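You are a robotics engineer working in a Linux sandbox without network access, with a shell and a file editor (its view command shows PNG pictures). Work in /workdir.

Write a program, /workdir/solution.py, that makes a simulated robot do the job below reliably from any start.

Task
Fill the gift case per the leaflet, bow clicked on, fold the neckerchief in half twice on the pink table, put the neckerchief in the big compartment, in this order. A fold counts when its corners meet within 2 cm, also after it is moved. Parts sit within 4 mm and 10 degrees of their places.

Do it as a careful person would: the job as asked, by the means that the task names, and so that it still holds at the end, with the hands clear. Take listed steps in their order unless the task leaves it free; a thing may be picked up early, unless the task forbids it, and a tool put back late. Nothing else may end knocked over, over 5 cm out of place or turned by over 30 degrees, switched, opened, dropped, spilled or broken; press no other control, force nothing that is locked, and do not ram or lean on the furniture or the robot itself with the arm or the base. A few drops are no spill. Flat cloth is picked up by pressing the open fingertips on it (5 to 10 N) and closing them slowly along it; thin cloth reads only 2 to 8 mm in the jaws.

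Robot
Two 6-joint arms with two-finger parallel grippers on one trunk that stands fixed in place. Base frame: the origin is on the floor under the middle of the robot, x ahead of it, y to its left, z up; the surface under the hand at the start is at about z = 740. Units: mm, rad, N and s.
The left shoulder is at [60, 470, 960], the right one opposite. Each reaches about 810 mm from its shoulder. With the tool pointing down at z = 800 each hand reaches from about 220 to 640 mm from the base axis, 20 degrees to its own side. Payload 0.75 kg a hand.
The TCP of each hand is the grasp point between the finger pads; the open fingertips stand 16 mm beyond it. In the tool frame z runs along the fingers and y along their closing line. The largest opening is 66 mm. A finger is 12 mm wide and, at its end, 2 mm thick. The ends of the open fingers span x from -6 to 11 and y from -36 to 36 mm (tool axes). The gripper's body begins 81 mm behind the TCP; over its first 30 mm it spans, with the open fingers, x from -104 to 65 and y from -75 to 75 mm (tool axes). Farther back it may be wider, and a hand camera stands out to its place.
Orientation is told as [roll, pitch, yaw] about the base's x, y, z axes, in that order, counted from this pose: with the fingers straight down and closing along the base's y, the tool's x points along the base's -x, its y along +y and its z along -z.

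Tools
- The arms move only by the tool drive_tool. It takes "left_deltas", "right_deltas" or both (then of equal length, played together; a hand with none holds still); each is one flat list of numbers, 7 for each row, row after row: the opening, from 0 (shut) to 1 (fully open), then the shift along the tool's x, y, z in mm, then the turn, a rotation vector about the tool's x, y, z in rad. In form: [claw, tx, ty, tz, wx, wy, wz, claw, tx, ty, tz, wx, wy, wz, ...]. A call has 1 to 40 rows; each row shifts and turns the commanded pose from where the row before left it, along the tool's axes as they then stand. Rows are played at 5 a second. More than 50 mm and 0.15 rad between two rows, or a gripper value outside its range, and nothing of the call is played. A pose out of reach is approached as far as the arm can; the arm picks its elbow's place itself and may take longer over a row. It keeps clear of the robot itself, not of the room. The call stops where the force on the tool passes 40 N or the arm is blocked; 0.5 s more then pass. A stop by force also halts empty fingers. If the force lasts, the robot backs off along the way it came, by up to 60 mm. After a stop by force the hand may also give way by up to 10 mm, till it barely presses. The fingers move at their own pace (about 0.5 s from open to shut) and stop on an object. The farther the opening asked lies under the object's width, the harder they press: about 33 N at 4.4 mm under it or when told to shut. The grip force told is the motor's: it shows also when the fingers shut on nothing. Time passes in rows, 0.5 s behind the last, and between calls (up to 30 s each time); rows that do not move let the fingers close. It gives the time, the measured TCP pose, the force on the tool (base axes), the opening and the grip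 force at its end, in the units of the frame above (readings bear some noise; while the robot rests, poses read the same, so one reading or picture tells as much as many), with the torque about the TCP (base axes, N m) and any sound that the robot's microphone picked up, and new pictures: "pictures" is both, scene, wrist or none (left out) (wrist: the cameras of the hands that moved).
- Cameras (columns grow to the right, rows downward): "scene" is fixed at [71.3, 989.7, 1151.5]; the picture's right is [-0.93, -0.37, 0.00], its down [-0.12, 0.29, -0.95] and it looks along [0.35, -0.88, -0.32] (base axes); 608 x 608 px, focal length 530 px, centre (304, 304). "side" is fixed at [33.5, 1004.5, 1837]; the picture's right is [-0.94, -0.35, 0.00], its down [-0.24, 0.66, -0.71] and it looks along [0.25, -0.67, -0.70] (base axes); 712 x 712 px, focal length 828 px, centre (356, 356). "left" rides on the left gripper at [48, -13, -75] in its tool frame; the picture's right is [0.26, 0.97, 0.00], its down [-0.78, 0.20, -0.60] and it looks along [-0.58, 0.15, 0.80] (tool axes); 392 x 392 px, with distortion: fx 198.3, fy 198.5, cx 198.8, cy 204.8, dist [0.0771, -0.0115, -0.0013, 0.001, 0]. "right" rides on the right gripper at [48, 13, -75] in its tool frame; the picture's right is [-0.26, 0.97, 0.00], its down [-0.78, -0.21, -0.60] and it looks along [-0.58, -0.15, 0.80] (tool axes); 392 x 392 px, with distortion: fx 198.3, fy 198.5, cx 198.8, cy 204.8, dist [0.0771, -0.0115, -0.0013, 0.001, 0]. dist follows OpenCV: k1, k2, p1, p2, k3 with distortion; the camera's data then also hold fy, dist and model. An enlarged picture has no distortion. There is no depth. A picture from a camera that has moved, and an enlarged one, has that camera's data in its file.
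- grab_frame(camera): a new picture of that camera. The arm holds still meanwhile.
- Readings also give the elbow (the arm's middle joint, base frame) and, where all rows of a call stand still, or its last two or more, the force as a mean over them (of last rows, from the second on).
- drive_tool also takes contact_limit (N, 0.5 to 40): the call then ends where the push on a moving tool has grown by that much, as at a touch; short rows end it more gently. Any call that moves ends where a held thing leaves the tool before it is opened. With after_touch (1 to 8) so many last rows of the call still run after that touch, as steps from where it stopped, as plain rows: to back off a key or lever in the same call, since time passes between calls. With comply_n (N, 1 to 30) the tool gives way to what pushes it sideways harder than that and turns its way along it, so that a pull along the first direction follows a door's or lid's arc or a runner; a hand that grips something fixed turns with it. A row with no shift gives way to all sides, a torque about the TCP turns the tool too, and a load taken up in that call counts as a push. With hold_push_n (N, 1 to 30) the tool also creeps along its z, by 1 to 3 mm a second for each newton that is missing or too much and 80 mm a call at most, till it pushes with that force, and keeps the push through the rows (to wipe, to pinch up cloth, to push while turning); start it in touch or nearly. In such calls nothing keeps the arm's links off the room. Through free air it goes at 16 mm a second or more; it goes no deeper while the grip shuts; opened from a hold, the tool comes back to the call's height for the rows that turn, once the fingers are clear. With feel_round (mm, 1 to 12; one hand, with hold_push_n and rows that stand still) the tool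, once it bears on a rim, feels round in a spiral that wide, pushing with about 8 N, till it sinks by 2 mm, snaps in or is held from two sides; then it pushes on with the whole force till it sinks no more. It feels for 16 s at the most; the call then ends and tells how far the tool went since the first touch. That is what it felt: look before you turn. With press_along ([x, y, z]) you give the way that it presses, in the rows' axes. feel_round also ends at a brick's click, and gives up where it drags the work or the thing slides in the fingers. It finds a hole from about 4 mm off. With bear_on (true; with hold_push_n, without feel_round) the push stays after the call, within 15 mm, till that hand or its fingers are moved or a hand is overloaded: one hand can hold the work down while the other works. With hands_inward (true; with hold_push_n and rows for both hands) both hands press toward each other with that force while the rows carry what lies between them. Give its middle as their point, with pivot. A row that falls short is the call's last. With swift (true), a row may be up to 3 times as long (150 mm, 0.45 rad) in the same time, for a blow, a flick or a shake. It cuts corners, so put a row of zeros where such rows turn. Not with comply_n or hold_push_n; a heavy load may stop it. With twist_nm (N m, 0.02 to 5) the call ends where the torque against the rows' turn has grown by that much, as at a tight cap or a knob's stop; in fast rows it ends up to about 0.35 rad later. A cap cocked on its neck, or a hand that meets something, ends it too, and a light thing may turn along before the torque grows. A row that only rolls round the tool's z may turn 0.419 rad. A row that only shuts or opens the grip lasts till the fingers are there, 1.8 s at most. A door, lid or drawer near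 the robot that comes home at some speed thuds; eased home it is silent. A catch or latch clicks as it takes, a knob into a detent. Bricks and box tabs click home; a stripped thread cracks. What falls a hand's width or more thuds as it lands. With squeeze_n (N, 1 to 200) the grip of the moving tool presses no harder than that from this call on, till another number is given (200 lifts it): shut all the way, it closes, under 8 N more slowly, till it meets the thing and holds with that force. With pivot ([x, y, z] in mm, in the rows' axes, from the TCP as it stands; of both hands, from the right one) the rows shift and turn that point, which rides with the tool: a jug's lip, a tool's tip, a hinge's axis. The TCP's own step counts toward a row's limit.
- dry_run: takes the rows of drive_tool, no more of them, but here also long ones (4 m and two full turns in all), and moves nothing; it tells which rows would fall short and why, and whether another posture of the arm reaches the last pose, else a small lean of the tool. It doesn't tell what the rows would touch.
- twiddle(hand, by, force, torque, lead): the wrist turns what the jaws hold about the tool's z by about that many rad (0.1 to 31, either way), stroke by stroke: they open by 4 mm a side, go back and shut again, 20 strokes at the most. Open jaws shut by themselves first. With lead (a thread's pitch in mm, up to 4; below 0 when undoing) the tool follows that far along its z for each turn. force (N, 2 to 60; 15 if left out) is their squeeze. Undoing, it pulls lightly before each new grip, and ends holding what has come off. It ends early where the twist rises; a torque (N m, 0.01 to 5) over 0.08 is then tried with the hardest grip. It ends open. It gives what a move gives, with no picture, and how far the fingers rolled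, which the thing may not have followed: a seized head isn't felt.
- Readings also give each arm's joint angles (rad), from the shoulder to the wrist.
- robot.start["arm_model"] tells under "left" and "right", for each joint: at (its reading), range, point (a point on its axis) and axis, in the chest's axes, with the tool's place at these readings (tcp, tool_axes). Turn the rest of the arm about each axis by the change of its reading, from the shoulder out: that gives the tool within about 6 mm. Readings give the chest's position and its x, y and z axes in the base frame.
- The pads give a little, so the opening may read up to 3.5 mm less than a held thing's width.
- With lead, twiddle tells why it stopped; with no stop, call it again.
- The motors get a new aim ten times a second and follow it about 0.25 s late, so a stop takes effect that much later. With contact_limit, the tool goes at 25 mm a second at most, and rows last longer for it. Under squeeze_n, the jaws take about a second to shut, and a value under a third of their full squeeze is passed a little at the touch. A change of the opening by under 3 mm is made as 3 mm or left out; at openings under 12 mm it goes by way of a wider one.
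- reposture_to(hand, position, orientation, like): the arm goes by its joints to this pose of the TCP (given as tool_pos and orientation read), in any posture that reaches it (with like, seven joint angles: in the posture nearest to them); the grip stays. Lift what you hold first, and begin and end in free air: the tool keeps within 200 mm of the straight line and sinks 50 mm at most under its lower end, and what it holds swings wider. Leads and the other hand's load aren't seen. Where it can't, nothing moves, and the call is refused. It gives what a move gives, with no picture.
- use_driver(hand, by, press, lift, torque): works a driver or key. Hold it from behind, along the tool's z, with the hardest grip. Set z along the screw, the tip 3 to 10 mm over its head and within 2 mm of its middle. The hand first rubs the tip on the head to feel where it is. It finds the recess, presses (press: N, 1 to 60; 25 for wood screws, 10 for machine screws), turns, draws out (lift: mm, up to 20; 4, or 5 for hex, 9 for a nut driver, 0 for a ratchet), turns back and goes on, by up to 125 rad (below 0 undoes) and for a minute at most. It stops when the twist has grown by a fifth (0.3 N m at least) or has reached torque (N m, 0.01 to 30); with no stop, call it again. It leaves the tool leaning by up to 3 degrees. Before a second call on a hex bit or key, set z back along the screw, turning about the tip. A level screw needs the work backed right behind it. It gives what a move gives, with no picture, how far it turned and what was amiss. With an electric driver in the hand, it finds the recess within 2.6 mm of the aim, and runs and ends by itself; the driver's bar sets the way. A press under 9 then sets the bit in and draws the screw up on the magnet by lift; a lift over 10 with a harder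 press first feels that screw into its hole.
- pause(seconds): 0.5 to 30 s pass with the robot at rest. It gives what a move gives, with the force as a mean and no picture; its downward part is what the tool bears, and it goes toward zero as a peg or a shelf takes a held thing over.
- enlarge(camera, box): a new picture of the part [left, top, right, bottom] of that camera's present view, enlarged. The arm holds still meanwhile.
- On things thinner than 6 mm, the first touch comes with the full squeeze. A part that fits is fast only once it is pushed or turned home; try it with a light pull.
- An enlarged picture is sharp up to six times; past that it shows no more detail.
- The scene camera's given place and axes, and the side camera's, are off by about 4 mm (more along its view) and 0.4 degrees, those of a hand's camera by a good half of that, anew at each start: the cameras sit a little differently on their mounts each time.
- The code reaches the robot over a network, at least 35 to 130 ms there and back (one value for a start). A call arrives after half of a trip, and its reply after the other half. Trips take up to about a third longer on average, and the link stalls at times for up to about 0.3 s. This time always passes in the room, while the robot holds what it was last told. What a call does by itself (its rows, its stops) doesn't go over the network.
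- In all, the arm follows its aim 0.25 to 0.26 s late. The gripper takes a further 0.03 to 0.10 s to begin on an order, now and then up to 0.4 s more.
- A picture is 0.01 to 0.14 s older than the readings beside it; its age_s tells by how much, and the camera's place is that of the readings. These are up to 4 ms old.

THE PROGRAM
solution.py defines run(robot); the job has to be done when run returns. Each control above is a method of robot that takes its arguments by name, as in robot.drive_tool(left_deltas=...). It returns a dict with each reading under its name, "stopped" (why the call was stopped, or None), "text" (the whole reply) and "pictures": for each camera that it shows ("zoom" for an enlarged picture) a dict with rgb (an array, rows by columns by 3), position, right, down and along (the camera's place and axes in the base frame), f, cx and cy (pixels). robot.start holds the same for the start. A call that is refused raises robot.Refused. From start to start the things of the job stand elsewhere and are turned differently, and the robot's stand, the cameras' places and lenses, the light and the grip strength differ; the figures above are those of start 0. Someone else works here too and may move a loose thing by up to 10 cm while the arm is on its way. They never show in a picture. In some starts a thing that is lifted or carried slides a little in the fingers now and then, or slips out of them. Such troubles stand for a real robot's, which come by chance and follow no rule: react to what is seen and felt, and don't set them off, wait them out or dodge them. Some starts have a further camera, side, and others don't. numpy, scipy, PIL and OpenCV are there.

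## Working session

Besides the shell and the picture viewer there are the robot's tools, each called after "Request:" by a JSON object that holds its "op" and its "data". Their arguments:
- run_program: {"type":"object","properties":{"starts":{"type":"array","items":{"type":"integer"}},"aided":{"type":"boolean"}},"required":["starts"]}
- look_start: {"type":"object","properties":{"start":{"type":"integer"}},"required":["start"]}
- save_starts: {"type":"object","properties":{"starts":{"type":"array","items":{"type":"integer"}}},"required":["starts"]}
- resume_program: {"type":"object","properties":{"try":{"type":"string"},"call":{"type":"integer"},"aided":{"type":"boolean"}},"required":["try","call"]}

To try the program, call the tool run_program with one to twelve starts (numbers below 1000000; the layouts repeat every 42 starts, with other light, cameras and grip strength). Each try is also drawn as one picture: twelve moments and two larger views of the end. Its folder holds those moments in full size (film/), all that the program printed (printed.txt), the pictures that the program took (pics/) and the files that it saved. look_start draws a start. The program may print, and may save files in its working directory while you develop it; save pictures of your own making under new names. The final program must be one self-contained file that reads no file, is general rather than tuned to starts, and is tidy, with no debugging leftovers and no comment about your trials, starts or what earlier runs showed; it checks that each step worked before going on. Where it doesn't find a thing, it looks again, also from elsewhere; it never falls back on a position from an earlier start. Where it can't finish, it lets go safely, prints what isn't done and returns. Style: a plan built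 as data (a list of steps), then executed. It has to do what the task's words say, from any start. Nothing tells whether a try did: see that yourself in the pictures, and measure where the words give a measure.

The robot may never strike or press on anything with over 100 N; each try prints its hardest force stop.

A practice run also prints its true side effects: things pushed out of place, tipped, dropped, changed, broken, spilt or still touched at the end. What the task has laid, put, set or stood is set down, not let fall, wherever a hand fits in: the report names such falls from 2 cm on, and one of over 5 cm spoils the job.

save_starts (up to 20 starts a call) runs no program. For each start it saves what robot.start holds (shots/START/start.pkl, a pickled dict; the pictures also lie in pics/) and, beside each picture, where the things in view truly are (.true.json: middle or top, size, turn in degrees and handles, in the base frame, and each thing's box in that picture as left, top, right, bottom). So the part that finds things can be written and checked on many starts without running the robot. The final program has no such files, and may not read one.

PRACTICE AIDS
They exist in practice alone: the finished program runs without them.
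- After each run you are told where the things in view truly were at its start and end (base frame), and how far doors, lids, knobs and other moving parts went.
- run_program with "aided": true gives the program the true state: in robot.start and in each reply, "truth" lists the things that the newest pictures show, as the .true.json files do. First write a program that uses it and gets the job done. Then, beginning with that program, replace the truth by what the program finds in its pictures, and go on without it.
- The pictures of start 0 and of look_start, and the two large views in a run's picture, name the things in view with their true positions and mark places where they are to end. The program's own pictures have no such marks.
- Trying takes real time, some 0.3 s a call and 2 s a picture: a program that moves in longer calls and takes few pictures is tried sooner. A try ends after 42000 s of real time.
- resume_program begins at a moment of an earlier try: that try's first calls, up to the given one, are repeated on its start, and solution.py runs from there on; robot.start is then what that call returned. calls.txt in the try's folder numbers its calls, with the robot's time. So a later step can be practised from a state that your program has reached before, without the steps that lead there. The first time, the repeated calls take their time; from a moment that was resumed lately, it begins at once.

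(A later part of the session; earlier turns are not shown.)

```bash
cd /workdir; ls runs/182_start213 runs/182_start216; python3 tools/mont.py tmp/m.png 4 392 runs/182_start213/pics/{636_left,638_zoom,639_zoom,640_zoom,610_left,612_zoom,613_zoom,614_zoom}.png; ls runs/182_start213/pics/*.png | tail -130 | head -40 | xargs -n1 basename | tr '\n' ' '; ls runs/182_start216/pics/*.png | tail -24 | xargs -n1 basename | tr '\n' ' '; cat src/dev.py
```

```text
runs/182_start213:
calls.txt
film
film.png
pics
printed.txt
solution.py

runs/182_start216:
calls.txt
film
film.png
pics
printed.txt
solution.py
378_zoom.png 379_zoom.png 388_zoom.png 389_zoom.png 390_zoom.png 394_zoom.png 395_zoom.png 396_zoom.png 404_zoom.png 405_zoom.png 406_zoom.png 410_scene.png 411_side.png 412_left.png 414_zoom.png 415_zoom.png 416_zoom.png 423_zoom.png 424_zoom.png 425_zoom.png 431_zoom.png 432_zoom.png 433_zoom.png 438_zoom.png 439_zoom.png 440_zoom.png 446_scene.png 447_side.png 448_left.png 450_zoom.png 451_zoom.png 452_zoom.png 463_left.png 465_left.png 468_left.png 470_left.png 472_left.png 474_left.png 475_scene.png 476_side.png 570_right.png 572_right.png 578_right.png 580_right.png 591_right.png 593_right.png 603_right.png 605_right.png 627_left.png 629_left.png 633_left.png 635_left.png 639_left.png 641_left.png 645_left.png 647_left.png 652_left.png 654_left.png 658_left.png 660_left.png 664_left.png 666_left.png 670_left.png 672_left.png 

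import contextlib, pickle, time, os, traceback
np.set_printoptions(precision=2, suppress=True, linewidth=200)
DEV = dict(n=0, t=0.0, moves=[], draw=True, dir='.', last=None)


def note(*words):
    print('%.0f' % DEV['t'], *[('%.2f' % w if isinstance(w, (float, np.floating)) else w.round(1) if isinstance(w, np.ndarray) and w.dtype.kind == 'f' else w) for w in words])


def record(reply):
    DEV['t'] = reply['time_s']
    if reply['stopped'] or 'short' in reply['text'] or 'measured one' in reply['text']:
        note('STOP', [l[:40] + l[40:].split('as the arm can')[-1][:90] for l in reply['text'].split('\n') if 'stopped in' in l or 'reach' in l])


def trace(view, node, outline, share):
    if not DEV['draw']:
        return
    if not hasattr(view, 'im'):
        DEV['n'] += 1
        view.id = DEV['n']
        view.im = np.clip(view.rgb[..., ::-1], 0, 255).astype(np.uint8).copy()
        view.k = 0
    if len(outline) >= 12:
        view.pose = view.camera.pose()
        off, q = outline.match(2)
        for u, g in zip(outline.pixels, q):
            cv2.circle(view.im, tuple(np.round(u * 16).astype(int)), 6, (0, 255, 0) if g > 0.25 else (255, 255, 0), -1, cv2.LINE_AA, 4)
        view.k += 1
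        cv2.putText(view.im, '%s %.2f' % (node.name, share), (3, 14 + 12 * view.k), 0, 0.4, (255, 255, 255), 1)
    cv2.imwrite('%s/v%03d_%s.jpg' % (DEV['dir'], view.id, view.camera.name), view.im, [1, 92])


class Recorder:
    def __init__(self, robot):
        self.robot, self.start, self.Refused, self.log, self.truth = robot, robot.start, robot.Refused, [('start', {}, robot.start)], {}

    def __getattr__(self, name):
        def call(**k):
            r = getattr(self.robot, name)(**k)
            self.log.append((name, k, r))
            if r.get('truth'):
                new = {t['name'] for t in r['truth']}
                same = DEV.get('truth_t') == DEV['t']
                DEV['truth'] = r['truth'] + [t for t in DEV.get('truth') or [] if t['name'] not in new or (same and t['centre'] not in [u.get('centre') for u in r['truth']] if 'centre' in t else False)]
                DEV['truth_t'] = DEV['t']
            return r
        return call


def devrun(main):
    def go(robot):
        rec = Recorder(robot)
        with contextlib.redirect_stdout(open('out.txt', 'w', buffering=1)):
            try:
                t = time.time()
                main(rec)
            except Exception:
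                print(traceback.format_exc())
            finally:
                print('real', time.time() - t, 'cpu', time.process_time())
                pickle.dump(DEV['moves'], open('moves.pkl', 'wb'))
                pickle.dump([(n, k, {a: ({c: {d: e for d, e in p.items() if d != 'rgb'} for c, p in b.items()} if a == 'pictures' else b) for a, b in r.items()}) for n, k, r in rec.log], open('log.pkl', 'wb'))
    return go


def compare(world, names=None):
    tr = DEV.get('truth') or []
    c = [t for t in tr if t['name'] == 'gift case']
    if not c:
        return
    M = frame((*c[0]['centre'][:2], 740), (0, 0, np.radians(c[0]['yaw'] + 90))) @ inv(world.case.pose())
    out = []
    for p in world.things:
        T = M @ p.pose()
        ts = [t for t in tr if t['name'] == p.name]
        if names and (p.name not in names or p is not next(x for x in world.parts if x.name == p.name and not x.place)):
            continue
        if ts:
            t = min(ts, key=lambda t: norm(T[:3, 3] - t['centre']))
            n = 360 / getattr(getattr(p, 'kind', None), 'symmetry', 4)
            out.append('%s %s %.0f' % (p.name[:5], (T[:3, 3] - t['centre']).round(1), 0 if n < 20 else (np.degrees(heading(T[:, 0])) - t.get('yaw', 0) + 45) % 90 - 45))
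        else:
            out.append('%s @%s %.0f' % (p.name[:7], T[:3, 3].round(), np.degrees(heading(T[:, 0]))))
    note('ERR', '; '.join(out), 'MISSING', [p.name for p in world.parts if p not in world.things])


def true_misfit(part, place):
    tr = DEV.get('truth') or []
    c = [t for t in tr if t['name'] == 'gift case']
    ts = [t for t in tr if t['name'] == part.name]
    if not c or not ts:
        return None
    M = inv(frame((*c[0]['centre'][:2], 740), (0, 0, np.radians(c[0]['yaw'] + 90))))
    t = min(ts, key=lambda t: norm(apply(M, t['centre']) - place.local[:3, 3]))
    return '%s yaw %s tilt %s case %s %s' % ((apply(M, t['centre']) - place.local[:3, 3]).round(1), t['yaw'], t.get('tilt'), c[0]['centre'][:2], c[0]['yaw'])


def all_steps(robot, first=0, last=99):
    world = DEV['world'] = World(robot)
    for name, f, a in PLAN[:2] + PLAN[max(first, 2):last]:
        note('STEP', name)
        checkpoint(world, 'step%d' % [id(s[2]) if s[2] else s[0] for s in PLAN].index(id(a) if a else name))
        if not carry_out(world, name, f, a):
            return note('FAILED', name)


def variant():
    for k in range(99):
        try:
            os.mkdir('/workdir/tmp/var/%d' % k)
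            note('VARIANT', k)
            return k
        except FileExistsError:
            pass


def true(world):
    """true corners in the belief's frame (tied by the case)"""
    for cam in world.fixed_cameras[::-1] + ['right', 'left']:
        tr = world.robot.grab_frame(camera=cam).get('truth') if world.robot.start.get('truth') else None
        t = [t for t in tr or [] if t['name'] == 'neckerchief']
        if t:
            c = DEV['corners'] = np.array(t[0]['own_corners'], float); DEV['top'] = int(t[0]['top_z'] - 740), t[0].get('lies_open')
            if world.cloth.layers == 1 and c[:, 2].max() < 742 and norm(c[0] - c[3]) > 300:
                DEV['M'] = world.cloth.pose() @ inv(frame((*c.mean(0)[:2], 740), (0, 0, heading(c[2] - c[1] + c[3] - c[0]))))
            return apply(DEV.get('M', np.eye(4)), c)


def ints(a):
    return str(np.round(a).astype(int).tolist()).replace(' ', '')


def near(world, tag, F):
    c = true(world)
    if c is not None:
        d = apply(inv(F), c); note(tag, ints(d[norm(d, axis=1) < 60]))


def filled(world, arm):
    K = world.case.pose(); r = Room(world, arm, world.things)
    r.solids += [(CASE, inv(K))] + [(a[0].shape, inv(K @ a[1].local)) for _, _, a in PLAN if len(a) == 2 and isinstance(a[0], Kind)]
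    return int(r.arm_gap(arm.pose()))


def held(world, tag, F, arms):
    c = true(world)
    if c is not None:
        ds = [apply(inv(F), c) - apply(inv(F), a.tip()) for a in arms]
        note(tag + str(world.cloth.layers), *[ints(d[norm(d, axis=1) < 70]) for d in ds])


def shot(world, tag, pts=None):
    if DEV.get('shots') is not False and world.robot.start.get('truth'):
        if pts is None:
            m = true(world); pts = np.r_[m + 30, m - 30, m - (70, 0, 0)]
        v = world.picture('scene', pts); DEV['k'] = DEV.get('k', 0) + 1
        if v:
            cv2.imwrite('c%02d_%s%d.jpg' % (DEV['k'], tag, world.cloth.layers), np.clip(v.rgb[..., ::-1], 0, 255).astype(np.uint8))


def result(world, tag, F):
    c = true(world)
    if c is not None:
        pairs = [(0, 3), (1, 2)] if world.cloth.layers == 1 else list(itertools.combinations(range(4), 2))
        d = np.array([c[i] - c[j] for i, j in pairs])
        rel = (d if len(d) == 2 else c[:3] - c[3]) @ F[:3, :3]
        note(tag + str(world.cloth.layers), 'gap %d xy %d' % (round(norm(d, axis=1).max()), round(norm(d[:, :2], axis=1).max())), ints(rel), ints(apply(inv(F), c)[3 if len(rel) == 3 else 2, :2]), *DEV['top'])
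        shot(world, tag)


def hem_result(world, tag, hem):
    if hem.fold.layers > 1 or tag != 'LAND':
        result(world, tag, hem.place @ frame((0, -hem.half - hem.fold.insets["right"], 0)))


def checkpoint(world, tag, extra=None):
    import sys, types
    if not DEV.get('checkpoints'):
        return
    m = sys.modules[__name__] = types.ModuleType(__name__); m.__dict__.update(globals())

    class P(pickle.Pickler):
        def persistent_id(self, o):
            return 'robot' if o is world.robot else 'none' if isinstance(o, np.ndarray) and o.size > 140000 and o is not world.belief.cov else known.get(id(o))
    known = constants(); known = {id(v): k for k, v in known.items()}
    P(open('cp_%s.pkl' % tag, 'wb')).dump((world, extra, {k: DEV[k] for k in ('M', 't') if k in DEV}))
    note('CHECKPOINT', tag, len(world.robot.log) - 1)


def constants():
    c = {k: v for k, v in globals().items() if isinstance(v, (Shape, Kind))}
    c.update({'plan%d_%d' % (i, j): a for i, step in enumerate(PLAN) for j, a in enumerate(step[2])})
    return c


def restore(robot, tags, force=False):
    """finds the checkpoint whose joints match robot.start"""
    import sys, types, glob
    m = sys.modules[__name__] = types.ModuleType(__name__); m.__dict__.update(globals()); known = constants()

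    class U(pickle.Unpickler):
        def persistent_load(self, k):
            return robot if k == 'robot' else known.get(k)
    for f in sorted(glob.glob('/workdir/runs/%s.pkl' % tags)):
        world, extra, dev = U(open(f, 'rb')).load()
        if force:
            for a in world.arms.values():
                a.read(robot.start); a.command, a.in_step = a.tool.joints, False
        if all(norm(a.tool.joints - joints_for(s, frame(robot.start[s + '_tool_pos'], Rotation.from_euler('xyz', robot.start[s + '_orientation']).as_rotvec()) @ TOOL_DOWN)) < 0.012 for s, a in world.arms.items()):
            for s, a in world.arms.items(): a.posture = list(robot.start[s + '_joint angles'])
            DEV.update(dev, world=world); note('RESTORED', f.split('/')[-2:])
            return world, extra
    raise Trouble('no checkpoint')


def draw_silhouette(views, grid, mask, free):
    ims = [np.uint8(np.clip(sample(v.rgb, v.project(grid))[..., ::-1], 0, 255)) * v.shows(v.project(grid))[..., None] for v in views]
    ims = [cv2.resize(i, None, fx=2, fy=2) for i in ims]
    for i in ims:
        cv2.drawContours(i, cv2.findContours(cv2.resize(np.uint8(mask), None, fx=2, fy=2), cv2.RETR_LIST, cv2.CHAIN_APPROX_NONE)[0], -1, (0, 255, 0), 1)
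    DEV['k'] = DEV.get('k', 0) + 1
    cv2.imwrite('s%02d.jpg' % DEV['k'], np.hstack([i[110:-110, 110:-110][::-1] for i in ims]))
```

View /workdir/tmp/m.png

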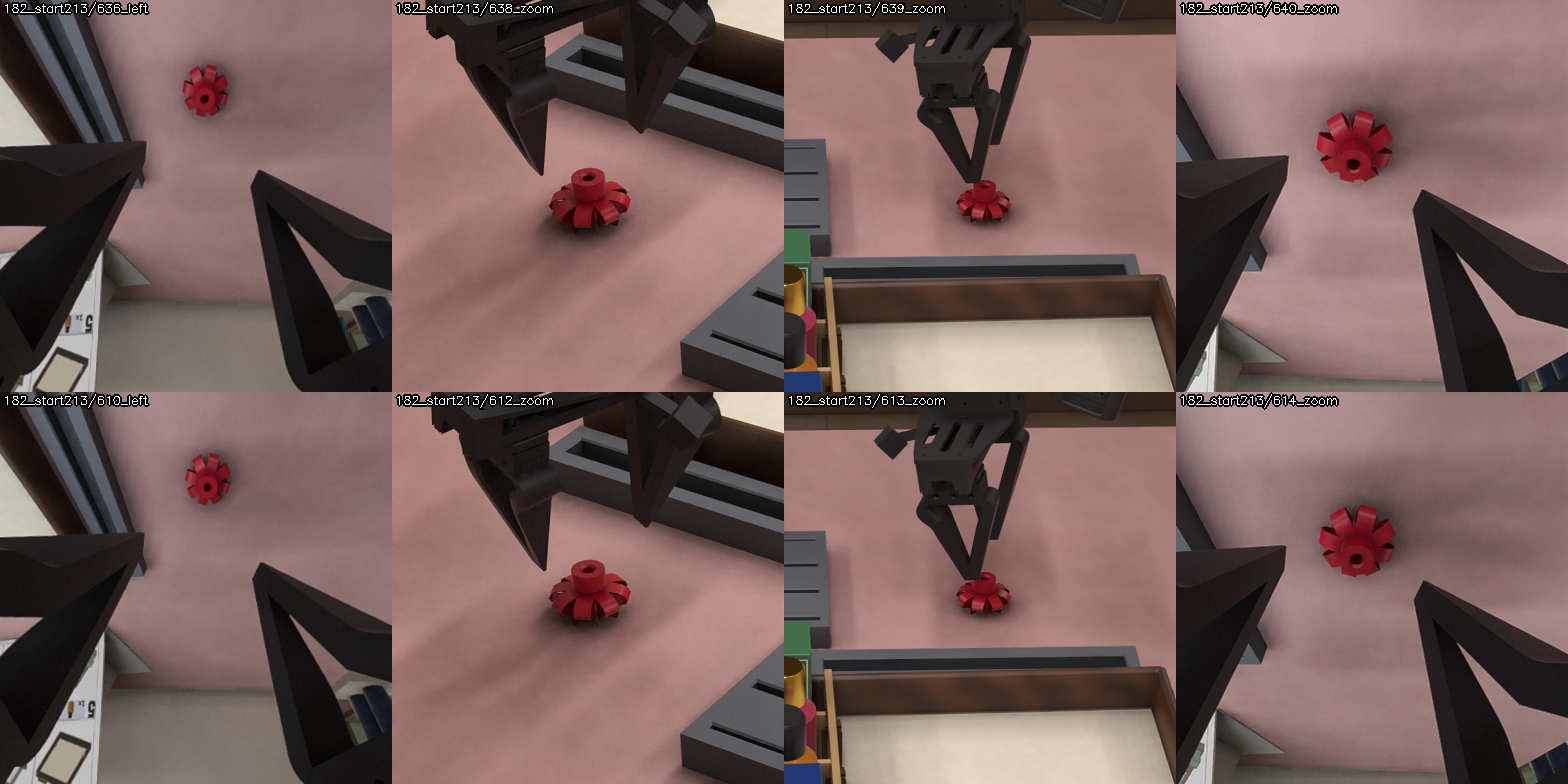

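```bash
cd /workdir && python3 tools/mont.py tmp/m.png 4 392 runs/182_start213/pics/{450_zoom,452_zoom,463_left}.png runs/182_start216/pics/{593_right,603_right,605_right,627_left,629_left}.png; sed -n 425,445p runs/182_start213/calls.txt | tr '\n' ';'; cat src/sa_sight.py; grep -n -A8 "^BOW" src/s2_shapes.py; grep -n -B1 -A22 "^def play" src/s5_arm.py; grep -n -A30 "^def drive" src/s5_arm.py
```

```text
425 532.8 s reposture_to;426 538.0 s drive_tool;427 538.1 s grab_frame;428 541.5 s drive_tool;429 541.6 s grab_frame;430 544.7 s drive_tool;431 544.9 s grab_frame;432 547.4 s drive_tool;433 547.5 s grab_frame;434 550.8 s drive_tool;435 551.0 s grab_frame;436 554.3 s drive_tool;437 554.4 s grab_frame;438 554.6 s grab_frame;439 554.8 s grab_frame;440 560.1 s drive_tool;441 560.3 s grab_frame;442 560.4 s grab_frame;443 560.6 s grab_frame;444 562.8 s drive_tool;445 562.9 s enlarge;

# ---------------------------------------------------------------------------------------------
# Seeing the cloth.  In its frame the next crease runs along y and an open edge lies at -y.
# ---------------------------------------------------------------------------------------------

def closed(mask, size=11):
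    disc = cv2.getStructuringElement(cv2.MORPH_ELLIPSE, (size, size))
    return cv2.morphologyEx(np.uint8(mask), cv2.MORPH_CLOSE, disc) > 0


def silhouette(world, views, level):
    """The points at that level which all views take for cloth, and those of them on its rim."""
    steps, centre = np.arange(-320, 321, 2.0), world.cloth.pose()[:3, 3]
    grid = np.stack(np.meshgrid(centre[0] + steps, centre[1] + steps, [level + 2]), -1)[:, :, 0]
    seen = free = np.zeros(grid.shape[:2], bool)
    for view in views:
        at = np.float32(view.project(grid))
        depth = np.minimum(cast(view, view.arms + world.scene(world.cloth)[1:], view.grid(130))[0], 1e4)
        depth = sample(cv2.erode(np.float32(depth.reshape(130, 130)), np.ones((3, 3))), at / view.size * 130 - 0.5)
        hidden = ~view.shows(at, 2) | (depth < 0.95 * norm(grid - view.pose[:3, 3], axis=2))
        red, blue, _ = np.moveaxis(sample(view.tints, at), -1, 0)
        purple = (blue > 0.17) & (abs(red - 0.4) < 0.24) & ~hidden
        seen, free = seen | closed(purple), free | ~closed(purple | hidden)
    _, labels, stats, _ = cv2.connectedComponentsWithStats(cv2.morphologyEx(np.uint8(seen & ~free), cv2.MORPH_OPEN, None))
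    mask = closed((labels > 0) & (stats[labels, cv2.CC_STAT_AREA] > 250), 61)
    draw_silhouette(views, grid, mask, free)  # DEV
    return grid[mask], grid[mask > cv2.erode(np.uint8(mask), None)]


def edge_of(rim, axis, sign, span):
    """The line through the rim's points on one side, within a span along it: (slope, offset)."""
    rim = rim[(rim[:, 1 - axis] > span[0]) & (rim[:, 1 - axis] < span[1]) & (sign * rim[:, axis] > 0)]
    if len(rim) < 6:
        raise Trouble("an edge of the neckerchief is hidden")
    along, out = rim[:, 1 - axis], rim[:, axis]
    edge = 0, np.median(out)
    for scale in (12, 6, 4, 4):
        edge = np.polyfit(along, out, 1, w=1 / (1 + ((out - np.polyval(edge, along)) / scale) ** 2))
    return edge


def outline_cloth(world, views):
    """Fits a rectangle to the folded or pleated cloth, by its open edge and the corners at that."""
    cloth, (area, rim) = world.cloth, silhouette(world, views, TABLE_Z)
    if len(area) < 1500:
        raise Trouble("the neckerchief is not to be seen")
    centre, size, angle = cv2.minAreaRect(np.float32(area[:, :2]))
    poses = [frame((*centre, TABLE_Z), (0, 0, np.radians(angle) + k * QUARTER)) for k in range(4)
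             if size[k % 2] > 0.65 * size[1 - k % 2]]
    pose = max(poses, key=lambda option: option[:3, 0] @ cloth.pose()[:3, 0])
    x, y, _ = apply(inv(pose), area).max(0)
    pose = pose @ yawed(np.clip(edge_of(apply(inv(pose), rim), 1, -1, (22 - x, x - 22))[0], -0.2, 0.2))
    own = apply(inv(pose), rim)
    span, spot = ((14 - y, 0.3 * y), 25 - y) if cloth.layers == 2 else ((-30, 45), 0)
    xs = [np.polyval(edge_of(own, 0, sign, span), spot) for sign in (-1, 1)]
    ys = [edge_of(own, 1, sign, (-45, 45))[1] for sign in (-1, 1)]
    cloth.put(None, pose @ frame((np.mean(xs), np.mean(ys), 0)), np.zeros(6))
    cloth.shape = sheet(np.ptp(xs), np.ptp(ys))
    note("OUTLINE", cloth.pose()[:2, 3], np.degrees(heading(cloth.pose()[:, 0])), 2 * cloth.shape.high[:2], np.array(size))  # DEV
    excess = np.ptp([xs, ys], axis=1) - CLOTH_SIZES[cloth.layers]
    if excess.min() < -65 or excess.max() > 35:
        raise Trouble("the neckerchief does not lie flat and square")


def find_spread_cloth(world, arm):
    """Measures the cloth while it still lies spread out; its x is taken to point away from the robot."""
    cloth, arm.grip = world.cloth, FULL_OPENING
    make_way(world, arm)
    if cloth in world.things:
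        travel(world, arm, within_reach(arm, hand_at(cloth.pose()[:3, 3] + (-40, 0, 190), 0)))
    views = world.pictures(arm, around(cloth, 30))
    if cloth not in world.things or not world.track(cloth, views, on_table(2, 0.01)):
        views = look_round(world, arm) + [world.picture(name) for name in world.fixed_cameras]
        candidates = TableMap(views, world.scene(cloth)[2:]).find(CLOTH, ["purple"], np.eye(4), spins(15, QUARTER))
        if not world.identify(cloth, views, candidates, on_table(8, 0.08)):
            raise Trouble("the neckerchief is not to be seen")
    if len(silhouette(world, views, TABLE_Z - 1)[0]) < 0.62 * 170 ** 2:
        raise Trouble("the neckerchief does not lie spread out")
    cloth.put(None, max((cloth.pose() @ yawed(angle) for angle in spins(4)), key=lambda pose: pose[0, 0]), on_table(2, 0.01))


def views_of_cloth(world, arm):
    """Pictures of the cloth from above both of its sides."""
    make_way(world, arm)
    arm.grip = FULL_OPENING
    lookouts = [[world.cloth.pose() @ hand_at((0, way * y, 200), way * QUARTER, -0.25) for y in (-40, 80)]
                for way in (1, -1)]
    for pose in min(lookouts, key=lambda poses: sum(strain(arm, pose, 0) for pose in poses)):
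        travel(world, arm, within_reach(arm, pose))
        yield world.picture(arm.side)


def look_at_cloth(world, arm):
    if world.cloth.layers == 1 and not world.cloth.pleats:
        find_spread_cloth(world, arm)
    else:
        outline_cloth(world, list(views_of_cloth(world, arm)))


def find_corner(world, arm, guess, way, behind=45):
    """The frame guess, shifted to the cloth's corner that points the given way (signs of x and y)."""
    own = apply(inv(guess), silhouette(world, [world.picture(arm.side)], TABLE_Z - 1)[0])[:, :2] * way
    own = own[((own > (-behind, -120)) & (own < 60)).all(1)]
    if len(own) < 40:
        raise Trouble("a corner of the neckerchief is not to be seen")
    own = own[norm(own - own[own.sum(1).argmax()], axis=1) < 28]
    return guess @ frame((*(np.percentile(own, 98, axis=0) + 1) * way, 0))


145:BOW = Shape([(turned([(8.1, -12), (8.1, 0)]), "red")]
146-            + [(petal([(3, 1.5), (12.5, -1.9), (16.5, -0.4), (19.2, 2.6), (17.8, 5), (13.4, 4.7)], 8.2, k), "red")
147-               for k in range(8)]
148-            + [(petal([(3, 0), (14.4, 0.4), (15.4, 9.6), (13.9, 13), (7.8, 14.8), (0, 9.8)], 0.6, k + 0.5), "red")
149-               for k in range(8)])
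150-
151-# The rail that the fingers run on, and the arm's bulk, by the link that carries it.
152-RAIL = block((-20, 20), (-75, 75), (-70, -85, -100))
153-ARM_SHAPES = {1: Shape([(block((-35, 35), (-50, 50), (-120, 80)), None), (block((-20, 20), (-25, 25), (0, 300)), None)]),
136-
137:def play(rows, **options):
138-    """Sends equally many rows of drive_tool to one or both arms."""
139-    robot, count = next((arm.robot, len(own)) for arm, own in rows.items())
140-    for first in range(0, count, 40):
141-        deltas = {arm.side + "_deltas": np.ravel(own[first:first + 40]).tolist() for arm, own in rows.items()}
142-        reply = robot.drive_tool(**deltas, **options)
143-        for arm in rows:
144-            arm.grip = deltas[arm.side + "_deltas"][-7] * FULL_OPENING
145-            arm.read(reply)
146-        record(reply)  # DEV
147-        for arm in rows:
148-            if arm.side + " hand out of reach" in reply["text"]:
149-                arm.command, arm.in_step = arm.friction(arm.tool.joints)[0], False
150-        short = max(map(float, re.findall(r"short by ([\d.]+) mm", reply["text"])), default=0)
151-        if reply["stopped"] or "now the measured one" in reply["text"] or short > 12:
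152-            for arm in rows:
153-                arm.command, arm.in_step = arm.tool.joints, False
154-            raise (Slipped if "left the tool" in reply["text"] else Trouble)("the arm was stopped")
117:def drive(paths, grips, learn=0.0, **options):
118-    """Plays equally long paths of joint readings on one or both arms, with an opening for each step if given.
119-
120-    learn is how much of the final miss goes into the arms' bias.
121-    """
122-    rows = {arm: [] for arm in paths}
123-    for k, aims in enumerate(zip(*[arm.aims(path) for arm, path in paths.items()])):
124-        legs = [[link_frames(arm.side, joints)[-1] for joints in (arm.command, aim)] for arm, aim in zip(paths, aims)]
125-        count = max(len(line(*leg, 48, 0.145)) for leg in legs)
126-        for arm, aim, (start, end) in zip(paths, aims, legs):
127-            arm.command = aim
128-            if k and grips.get(arm) is not None:
129-                arm.grip = grips[arm][k - 1]
130-            shift, turn = (inv(start) @ end)[:3, 3] / count, turn_of(inv(start) @ end) / count
131-            rows[arm] += [[arm.grip / FULL_OPENING, *apply(frame(turn=-turn * i), shift), *turn] for i in range(count)]
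132-    play(rows, **options)
133-    for arm, path in paths.items():
134-        arm.bias = np.clip(arm.bias + learn * (path[-1] - arm.tool.joints), -0.025, 0.025)
135-
136-
137-def play(rows, **options):
138-    """Sends equally many rows of drive_tool to one or both arms."""
139-    robot, count = next((arm.robot, len(own)) for arm, own in rows.items())
140-    for first in range(0, count, 40):
141-        deltas = {arm.side + "_deltas": np.ravel(own[first:first + 40]).tolist() for arm, own in rows.items()}
142-        reply = robot.drive_tool(**deltas, **options)
143-        for arm in rows:
144-            arm.grip = deltas[arm.side + "_deltas"][-7] * FULL_OPENING
145-            arm.read(reply)
146-        record(reply)  # DEV
147-        for arm in rows:
```

View /workdir/tmp/m.png

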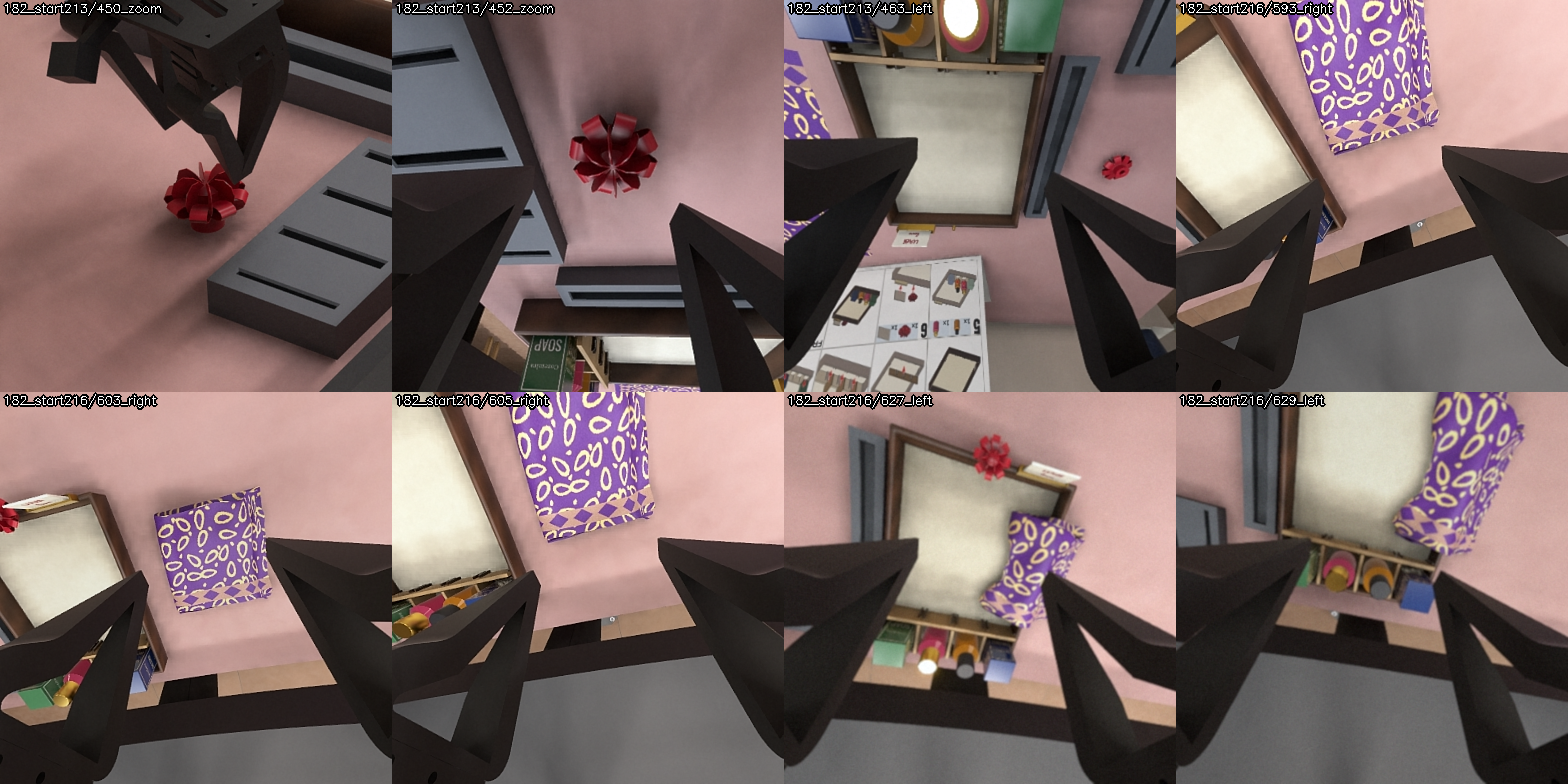

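```bash
cd /workdir && sed -n 1,116p src/s5_arm.py; sed -n 155,300p src/s5_arm.py; cat src/s7_routes.py; grep -n -A12 "^CASE\b" src/s2_shapes.py; sed -n 151,165p src/s2_shapes.py; cat tools/ed.py; ls runs/17[0-9]_start*/cp_step11.pkl runs/1[0-6]?_start*/cp_step11.pkl | tail -3
```

```text
# ---------------------------------------------------------------------------------------------
# Moving an arm
# ---------------------------------------------------------------------------------------------

class Arm:
    """Drives one soft arm: each joint is aimed past its goal by its sag and its friction."""
    SAG = np.array([0, -0.0025, -0.0015, -0.024, -0.005, 0])
    PLAY = np.array([0.0018, 0.0023, 0.001, 0.0024, 0.003, 0.0025])
    PLAY_PER_LOAD = np.array([0, 0.0015, 0.0013, 0, 0.004, 0])
    GIVE = 0.0028  # rad for each N m

    def __init__(self, robot, belief, side):
        self.robot, self.side, self.sign, self.tool = robot, side, np.sign(SHOULDERS[side][1]), Tool(belief, side)
        self.hand = Node(belief, self.tool, np.eye(4), np.zeros(6), name=side + " hand")
        self.grip, self.bias, self.held, self.heard = FULL_OPENING, np.zeros(6), None, ""
        self.read(robot.start)
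        self.command, self.in_step = self.tool.joints, False

    def read(self, reply):
        if self.hand.shape is None or abs(reply[self.side + "_opening"] - self.tool.opening) > 0.05:
            self.hand.shape = fingers(reply[self.side + "_opening"])
        self.tool.read(reply)
        self.force = np.array(reply[self.side + "_ft_force"])  # DEV
        self.squeeze, self.posture = reply[self.side + "_finger_force"], list(reply[self.side + "_joint angles"])
        self.heard += str(reply.get("heard", ""))

    def pose(self):
        return self.tool.pose()

    def shapes(self):
        frames = self.tool.frames()
        return [(shape, frames[link]) for link, shape in [*ARM_SHAPES.items(), (5, self.hand.shape)]]

    def tip(self):
        return apply(self.pose(), FINGERTIP)

    def leeway(self, pose):
        """How far the joints are from their limits at that pose."""
        joints = self.tool.readings_at(pose)
        return min((joints - JOINT_MIN).min(), (JOINT_MAX - joints).min())

    def reaches(self, pose):
        return self.leeway(pose) > 0.03

    def allowed(self, joints):
        """The nearest command that the robot takes: within the joints' ranges, and clear of its stand."""
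        joints = np.clip(joints, JOINT_MIN - 0.1 * (JOINT_MIN > 0), JOINT_MAX)
        pose = link_frames(self.side, joints)[-1]
        lack = 22.5 - STAND.distances(apply(pose, RAIL)).min()
        return joints_for(self.side, frame((lack, 0, 0)) @ pose) if lack > 0 else joints

    def friction(self, joints):
        """The middle and half the width of the band of commands in which the joints stay there."""
        load = gravity_torques(link_frames(self.side, joints))
        return joints + self.bias + self.SAG * load, self.PLAY + self.PLAY_PER_LOAD * abs(load)

    def aims(self, path):
        """Commands that first take up the play and then lead the joints along the path."""
        middle, play = self.friction(self.tool.joints)
        lead, last, aims = np.clip((self.command - middle) / play, -1, 1), self.tool.joints, []
        for joints in path:
            lead = np.clip(lead + (joints - last) / 0.001, -1, 1)
            if not aims:
                aims.append(middle + 0.8 * lead * play)
            middle, play = self.friction(joints)
            aims.append(middle + lead * play)
            last = joints
        return [self.allowed(aim) for aim in aims]

    def follow(self, path, grips=None, learn=0.0, **options):
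        drive({self: path}, {self: grips}, learn, **options)

    def move(self, pose, step=8.0, learn=0.0, **options):
        """Goes in a straight line, by step mm a row."""
        self.follow([self.tool.readings_at(p) for p in line(self.pose(), pose, step)], learn=learn, **options)

    def settle(self, pose, tolerance=1.2, point=FINGERTIP, height=4.5):
        """Lines the point of the tool up over its goal.  It sinks with each try, to keep the play on one side."""
        for attempt in range(5):
            goal = within_reach(self, raised(pose, height * (1 - attempt / 4)))
            self.move(goal, learn=0.5 if attempt else 0.75)
            miss = apply(self.pose(), point) - apply(goal, point)
            if norm(miss * (1, 1, 0.5)) < tolerance * (1 + attempt / 5):
                break
        note("settle", attempt, miss, turn_of(self.pose() @ inv(goal)) * 1e3)  # DEV

    def bent(self, joints, force):
        """The joint readings to aim at so that the hand, held at these, pushes with the force."""
        frames = link_frames(self.side, joints)
        axes, origins = joint_axes(frames)
        return joints + self.GIVE * np.cross(axes, frames[-1][:3, 3] - origins) @ force / 1000

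    def push(self, force, path=None, grips=None):
        """Pushes on what the hand touches with the given force, and keeps that up along the poses of a path."""
        if path is None:
            self.follow([self.bent(self.tool.joints, share * force) for share in (0.4, 0.7, 1, 1)])
        else:
            self.follow([self.bent(self.tool.readings_at(pose), force) for pose in path], grips)

    def set_grip(self, opening, **options):
        self.grip = opening
        self.read(self.robot.drive_tool(**{self.side + "_deltas": [opening / FULL_OPENING] + [0] * 6}, **options))

    def resync(self):
        """Makes the robot's commanded pose, which drifts from ours, equal to it again; in free air only."""
        command = np.clip(self.friction(self.tool.joints)[0] - self.bias, JOINT_MIN, JOINT_MAX)
        pose = link_frames(self.side, command)[-1]
        angles = Rotation.from_matrix((pose @ TOOL_DOWN)[:3, :3]).as_euler("xyz")
        with contextlib.suppress(self.robot.Refused):
            self.read(self.robot.reposture_to(hand=self.side, position=pose[:3, 3].tolist(),
                                              orientation=angles.tolist(), like=self.posture))
            self.command, self.bias, self.in_step = command, np.zeros(6), True




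# ---------------------------------------------------------------------------------------------
# Finding a way
# ---------------------------------------------------------------------------------------------

class Room:
    """What one arm has to keep clear of."""

    def __init__(self, world, arm, ignore=(), alone=False):
        self.arm = arm
        solids = [(shape, np.eye(4)) for shape in (TABLE, STAND) if shape not in ignore]
        solids += [(node.shape, node.pose()) for node in world.things if node not in ignore and node is not arm.held]
        if not alone:
            solids += world.other(arm).shapes()
        self.solids = [(shape, inv(pose)) for shape, pose in solids]

    def gap(self, points, enough=30.0):
        gap = enough
        for shape, inverse in self.solids:
            local = apply(inverse, points)
            local = local[((local > shape.low - gap) & (local < shape.high + gap)).all(1)]
            if len(local):
                gap = min(gap, shape.distances(local).min())
        return gap

    def arm_gap(self, pose):
        return self.gap(arm_points(self.arm, pose))


def arm_points(arm, pose):
    """Points on the forearm and on the hand's body."""
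    frames = link_frames(arm.side, joints_for(arm.side, pose))
    return np.vstack([apply(frames[link], points) for link, points in ARM_POINTS.items()])


def finger_points(opening):
    return FINGER_POINTS + np.sign(FINGER_POINTS) * (0, opening / 2 - 10, 0)


def distance(arm, pose):
    return norm((pose[:3, 3] - SHOULDERS[arm.side])[:2])


def nearer_arm(world, pose):
    return min(world.arms.values(), key=lambda arm: distance(arm, pose))


def within_reach(arm, pose):
    """The pose, shifted level towards or away from the shoulder as little as it takes."""
    outwards = unit((pose[:3, 3] - LINKS[5, 2] * pose[:3, 2] - SHOULDERS[arm.side]) * (1, 1, 0))
    for shift in sorted(range(-400, 200, 5), key=abs):
        if arm.reaches(frame(outwards * shift) @ pose):
            return frame(outwards * shift) @ pose
    raise Trouble("out of reach")


def route(arm, goal, load, height, tuck):
    """Poses that lift the load to the height, swing it over, tucked in by so many mm, and lower it."""
    def lifted(pose):
        return raised(pose, max(0, TABLE_Z + height - apply(pose, load)[:, 2].min()))

    start = arm.pose()
    ends = [within_reach(arm, lifted(pose)) for pose in (start, goal)]
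    first, last = (joints_for(arm.side, pose) for pose in ends)
    count = int(max(norm(ends[1][:3, 3] - ends[0][:3, 3]) / 35, abs(last - first).max() / 0.13, tuck / 12)) + 1
    swing = []
    for share in np.arange(1, count) / count:
        pose = link_frames(arm.side, first + (last - first) * share)[-1]
        inwards = unit((SHOULDERS[arm.side] - pose[:3, 3]) * (1, 1, 0))
        swing.append(within_reach(arm, lifted(frame(inwards * tuck * np.sin(np.pi * share)) @ pose)))
    return line(start, ends[0], 22) + swing + ends[1:] + line(ends[1], goal, 18)


def travel(world, arm, goal):
    """Takes the hand to the goal, over and round whatever is in the way."""
    room, load = Room(world, arm), finger_points(max(arm.grip, arm.tool.opening))
    if arm.held:
        load = np.r_[load, apply(arm.held.local(), surface_points(arm.held.shape, 12))]

    def clearance(pose):
        return min(room.gap(apply(pose, load)), room.arm_gap(pose))

    wanted, routes = min(14, clearance(arm.pose()) - 1, clearance(goal) - 1), []
    lowest = 0 if norm((goal - arm.pose())[:2, 3]) < 20 else 62
    for tuck, height in itertools.product((0, 70, 140), (lowest, 90, 118, 170)):
        poses = route(arm, goal, load, height, tuck)
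        routes.append((min(map(clearance, poses)), poses))
        if routes[-1][0] >= wanted:
            break
    gap, poses = max(routes, key=lambda entry: entry[0])
    if gap < min(wanted, 3) - 2:
        raise Trouble("no free way for the arm")
    arm.follow([arm.tool.readings_at(pose) for pose in poses])


def park(world, arm):
    rest = hand_at(SHOULDERS[arm.side] * (1, 1.25, 1) + (250, 0, 0), 0)
    if norm(arm.pose()[:3, 3] - rest[:3, 3]) > 60:
        travel(world, arm, rest)


def make_way(world, arm):
    if not world.other(arm).held:
        park(world, world.other(arm))
119:CASE = Shape([(block((-135, 135), (-100, 100), (0, FLOOR)), "cream"),
120-              (wall((-142, -135), (-107, 107), RIM, 2.5), "wood"), (wall((135, 142), (-107, 107), RIM, 2.5), "wood"),
121-              (wall((-142, 142), (-107, -100), RIM, 2.5), "wood"), (wall((-142, 142), (100, 107), RIM, 2.5), "wood"),
122-              (turned([(2.5, RIM), (2.5, 43), (1.5, 44)], (PIN_X, 0), 12), "gold"),
123-              (block((135, 142), (-89, -31), (RIM, 50)), "gold")]
124-             + [(block((-135, -131), (y + 2.4 * s, y + 5.4 * s), (FLOOR, 34)), "wood")
125-                for y in (-50, 0, 50) for s in (1, -1)]
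126-             + [(block((-79 + 2.9 * s, -79 + 5.9 * s), (96 * end, 100 * end), (FLOOR, 34)), "wood")
127-                for end in (1, -1) for s in (1, -1)])
128-LONG_RACK = Shape([(block((-110, 110), (-18, 18), (0, 18)), "rack")])
129-SHORT_RACK = Shape([(block((-34, 34), (-66, 66), (0, 18)), "rack")])
130-LEVELS = {CASE: FLOOR, LONG_RACK: 18, SHORT_RACK: 18}  # where a part that falls on them comes to rest
131-LEAFLET = Shape([(np.vstack([block((0, 5), (-210, 210), (0,)), block((122, 127), (-210, 210), (265,))]), "paper"),
# The rail that the fingers run on, and the arm's bulk, by the link that carries it.
RAIL = block((-20, 20), (-75, 75), (-70, -85, -100))
ARM_SHAPES = {1: Shape([(block((-35, 35), (-50, 50), (-120, 80)), None), (block((-20, 20), (-25, 25), (0, 300)), None)]),
              3: Shape([(block((-28, 28), (-48, 48), (-25, 110)), None), (block((-24, 24), (-30, 30), (110, 315)), None)]),
              5: Shape([(block((-33, 33), (-80, 80), (-102, -70)), None), (block((-28, 28), (-32, 32), (-205, -102)), None),
                        (block((-118, -25), (-26, 26), (-148, -97)), None), (block((49, 70), (-25, 25), (-102, -76)), None)])}
def ed(f,*pairs):
    import glob
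    f=glob.glob(f'src/{f}*')[0];s=open(f).read()
    for a,b in zip(pairs[::2],pairs[1::2]):
        if isinstance(a,tuple):
            assert s.count(a[0])==1,(s.count(a[0]),a[0]);i=s.index(a[0]);j=s.index(a[1],i+1) if a[1] else len(s);s=s[:i]+b+s[j:]
        else:
            assert s.count(a)==1,(s.count(a),a);s=s.replace(a,b)
    open(f,'w').write(s)
runs/168_start187/cp_step11.pkl
runs/168_start188/cp_step11.pkl
runs/168_start189/cp_step11.pklls: cannot access 'runs/17[0-9]_start*/cp_step11.pkl': No such file or directory
```

```bash
cd /workdir && grep -n -A22 "^def joints_for" src/*.py | cut -d- -f3-; grep -n "^JOINT_M\|^LINKS\|^TOOL_DOWN\|^FLOOR\|RIM\b.*=\|^FINGERTIP" src/*.py; grep -A12 "^def best_of" src/s1*.py;  grep -A32 "def find(self" src/s4*.py; grep -n "lies_flat\|\.lying\|\.edges\b" src/*.py | cut -c1-150; grep -n "slide(" src/*.py | cut -c1-100
```

```text
src/s1_geometry.py:102:def joints_for(side, pose):
    """Elbow-up joint angles for a tool pose; beyond reach the arm comes out straight."""
    wrist = pose[:3, 3] - LINKS[5, 2] * pose[:3, 2] - SHOULDERS[side]
    upper, fore, crank = norm(LINKS[2]), LINKS[4, 2], np.arctan2(LINKS[2, 0], LINKS[2, 2])
    bend = np.arccos(np.clip((wrist @ wrist - upper ** 2 - fore ** 2) / (2 * upper * fore), -1, 1))
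    waist = heading(wrist)
    shoulder = (np.arctan2(norm(wrist[:2]), wrist[2]) - crank
                - np.arctan2(fore * np.sin(bend), upper + fore * np.cos(bend)))
    elbow = bend + crank
    rest = (yawed(waist) @ frame(turn=(0, shoulder + elbow, 0))).T @ pose
    return np.array([waist, shoulder, elbow, heading(rest[:, 2]), np.arccos(np.clip(rest[2, 2], -1, 1)),
                     np.arctan2(rest[2, 1], -rest[2, 0])])


def joint_axes(frames):
    return np.array([f[:3, :3] @ axis for f, axis in zip(frames, AXES)]), np.array([f[:3, 3] for f in frames])


def gravity_torques(frames):
    axes, origins = joint_axes(frames)
    torques = np.zeros(6)
    for link, mass, centre in ((1, 0.8, (20, 0, 220)), (3, 0.7, (0, 0, 170)), (5, 0.9, (-10, 0, -110))):
        arms = apply(frames[link], centre) - origins
src/s1_geometry.py:24:TOOL_DOWN = np.diag([-1.0, 1.0, -1.0, 1.0])
src/s1_geometry.py:25:FINGERTIP = np.array([4.5, 0.0, 16.0])
src/s1_geometry.py:29:LINKS = np.array([[0, 0, 0], [0, 0, 0], [59.5, 0, 300], [0, 0, 0], [0, 0, 300], [0, 0, 199.75]])
src/s1_geometry.py:31:JOINT_MIN = np.array([-3.05, -1.81, 0.45, -3.05, 0.15, -3.05])
src/s1_geometry.py:32:JOINT_MAX = np.array([3.05, 1.22, 2.9, 3.05, 2.19, 3.05])
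src/s2_shapes.py:118:FLOOR, RIM, PIN_X, CLIP_Y = 6.0, 36.0, 138.6, -60.0
def best_of(options, merit, enough):
    """The first option whose merit is enough, or else the best."""
    rated = []
    for option in options:
        rated.append((merit(option), option))
        if rated[-1][0] >= enough:
            break
    return max(rated, key=lambda entry: entry[0])[1]


def between(start, end, count):
    """Evenly spaced poses after start, up to end."""
    shift, turn = end[:3, 3] - start[:3, 3], turn_of(inv(start) @ end)
    def find(self, shape, colours, stance, yaws, count=4, level=0):
        """The likeliest poses of a shape at that level as (score, pose); the stance is its pose over the origin."""
        half = int(shape.radius / self.CELL) + 5
        steps, top = np.arange(-half, half + 1) * self.CELL, apply(stance, shape.points)[:, 2].max()
        slices, found, best = [], [], []
        heights = (1, 9) if "ply" in colours and top < 14 else [height for height in (1, 14, 30, 54) if height < top]
        for height, colour in itertools.product(heights, colours):
            grid = np.stack(np.meshgrid(steps, steps, [top / 2 if top < 14 else height], indexing="ij"), -1)
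            distances = shape.distances(apply(inv(stance), grid.reshape(-1, 3)))
            distance = distances[:, shape.colours == colour].min(1).reshape(len(steps), -1)
            inside, around = distance < 1, (distance > 6) & (distance < 20)
            if inside.any():
                kernel = np.float32(inside / inside.sum() - 0.7 * around / around.sum())
                slices.append((self.layer(colour, level + height), kernel))
        for yaw in yaws:
            spin = cv2.getRotationMatrix2D((half, half), np.degrees(yaw), 1)
            scores = sum(cv2.filter2D(layer, -1, cv2.warpAffine(kernel, spin, kernel.shape),
                                      borderType=cv2.BORDER_CONSTANT) for layer, kernel in slices)
            scores *= self.top * (self.levels == level) / len(slices)
            for _ in range(count):
                i, j = np.unravel_index(scores.argmax(), scores.shape)
                found.append((scores[i, j], frame((self.XS[i], self.YS[j], TABLE_Z + level), (0, 0, yaw)) @ stance))
                scores[max(i - 6, 0):i + 7, max(j - 6, 0):j + 7] = -1
        for score, pose in sorted(found, key=lambda entry: -entry[0]):
            if all(norm(pose[:3, 3] - other[:3, 3]) > 25 or pose[:3, 2] @ other[:3, 2] < 0.3 for _, other in best):
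                best.append((score, pose))
        return best[:count]
src/s2_shapes.py:71:        self.planes, self.edges = np.array(planes), np.array(edges)
src/s4_vision.py:103:        edges = shape.edges[facing[shape.edges[:, 2]] != facing[shape.edges[:, 3]]]
src/s6_world.py:9:    starts, ends = shape.points[shape.edges[:, 0]], shape.points[shape.edges[:, 1]]
src/s8_parts.py:24:        self.width, self.grip, self.squeeze, self.edges, self.writing = width, grip, squeeze, edges, writing
src/s8_parts.py:26:        self.standing, self.lying = (raised(turn, -apply(turn, shape.points)[:, 2].min())
src/s8_parts.py:29:    def lies_flat(self, pose):
src/s8_parts.py:30:        return bool(self.edges) and abs(pose[2, 1]) > 0.85
src/s8_parts.py:34:        return self.edges[0] if self.lies_flat(held) else self.width
src/s8_parts.py:106:    lying = table.find(kind.shape, [kind.colour], kind.lying, spins(36), 6, level)
src/s9_assembly.py:77:    if kind.lies_flat(part.pose()):
src/s9_assembly.py:78:        grasps = [inv(kind.lying) @ on_top(hand_at((x, 0, 0), kind.edges[1] + flip, lean), 2)
src/s9_assembly.py:79:                  for x, flip, lean in itertools.product(kind.edges[2], spins(2), np.linspace(-0.6, 0.6, 9))]
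src/s9_assembly.py:149:    if kind.lies_flat(part.pose()):
src/s9_assembly.py:174:    rolls, lean = ((ASLANT, -ASLANT), 0) if arm.held.kind.lies_flat(arm.held.local()) else ((0,), -np.arcsin(grasp[0, 2]))
src/s9_assembly.py:291:            for stance, yaw in itertools.product((part.kind.standing, raised(part.kind.lying, 3)), spins(16)):
src/s9_assembly.py:325:    part = min(parts, key=lambda part: (kind.lies_flat(part.pose()), norm(misfit(world, part, place)[0])))
src/s9_assembly.py:326:    if kind.lies_flat(part.pose()) or kind is GREETING and distance(nearer_arm(world, part.pose()), place.pose(world)) > 700:
src/sb_cloth.py:38:def slide(world, arm, goal, spot=(0, 0, 0)):
src/sb_cloth.py:81:        slide(world, arm, goal @ inv(offset) @ yawed(-0.12 * turn_of(miss)[2]))  
src/sc_folding.py:208:    slide(world, world.arms["right"], frame(beside_case(world, world.cloth.pos
src/sc_folding.py:250:        slide(world, arm, middle, inside.mean(0) - miss)
src/sd_case.py:82:        slide(world, world.arms["right"], home @ frame((28, -235, 0), (0, 0, -QUAR
```

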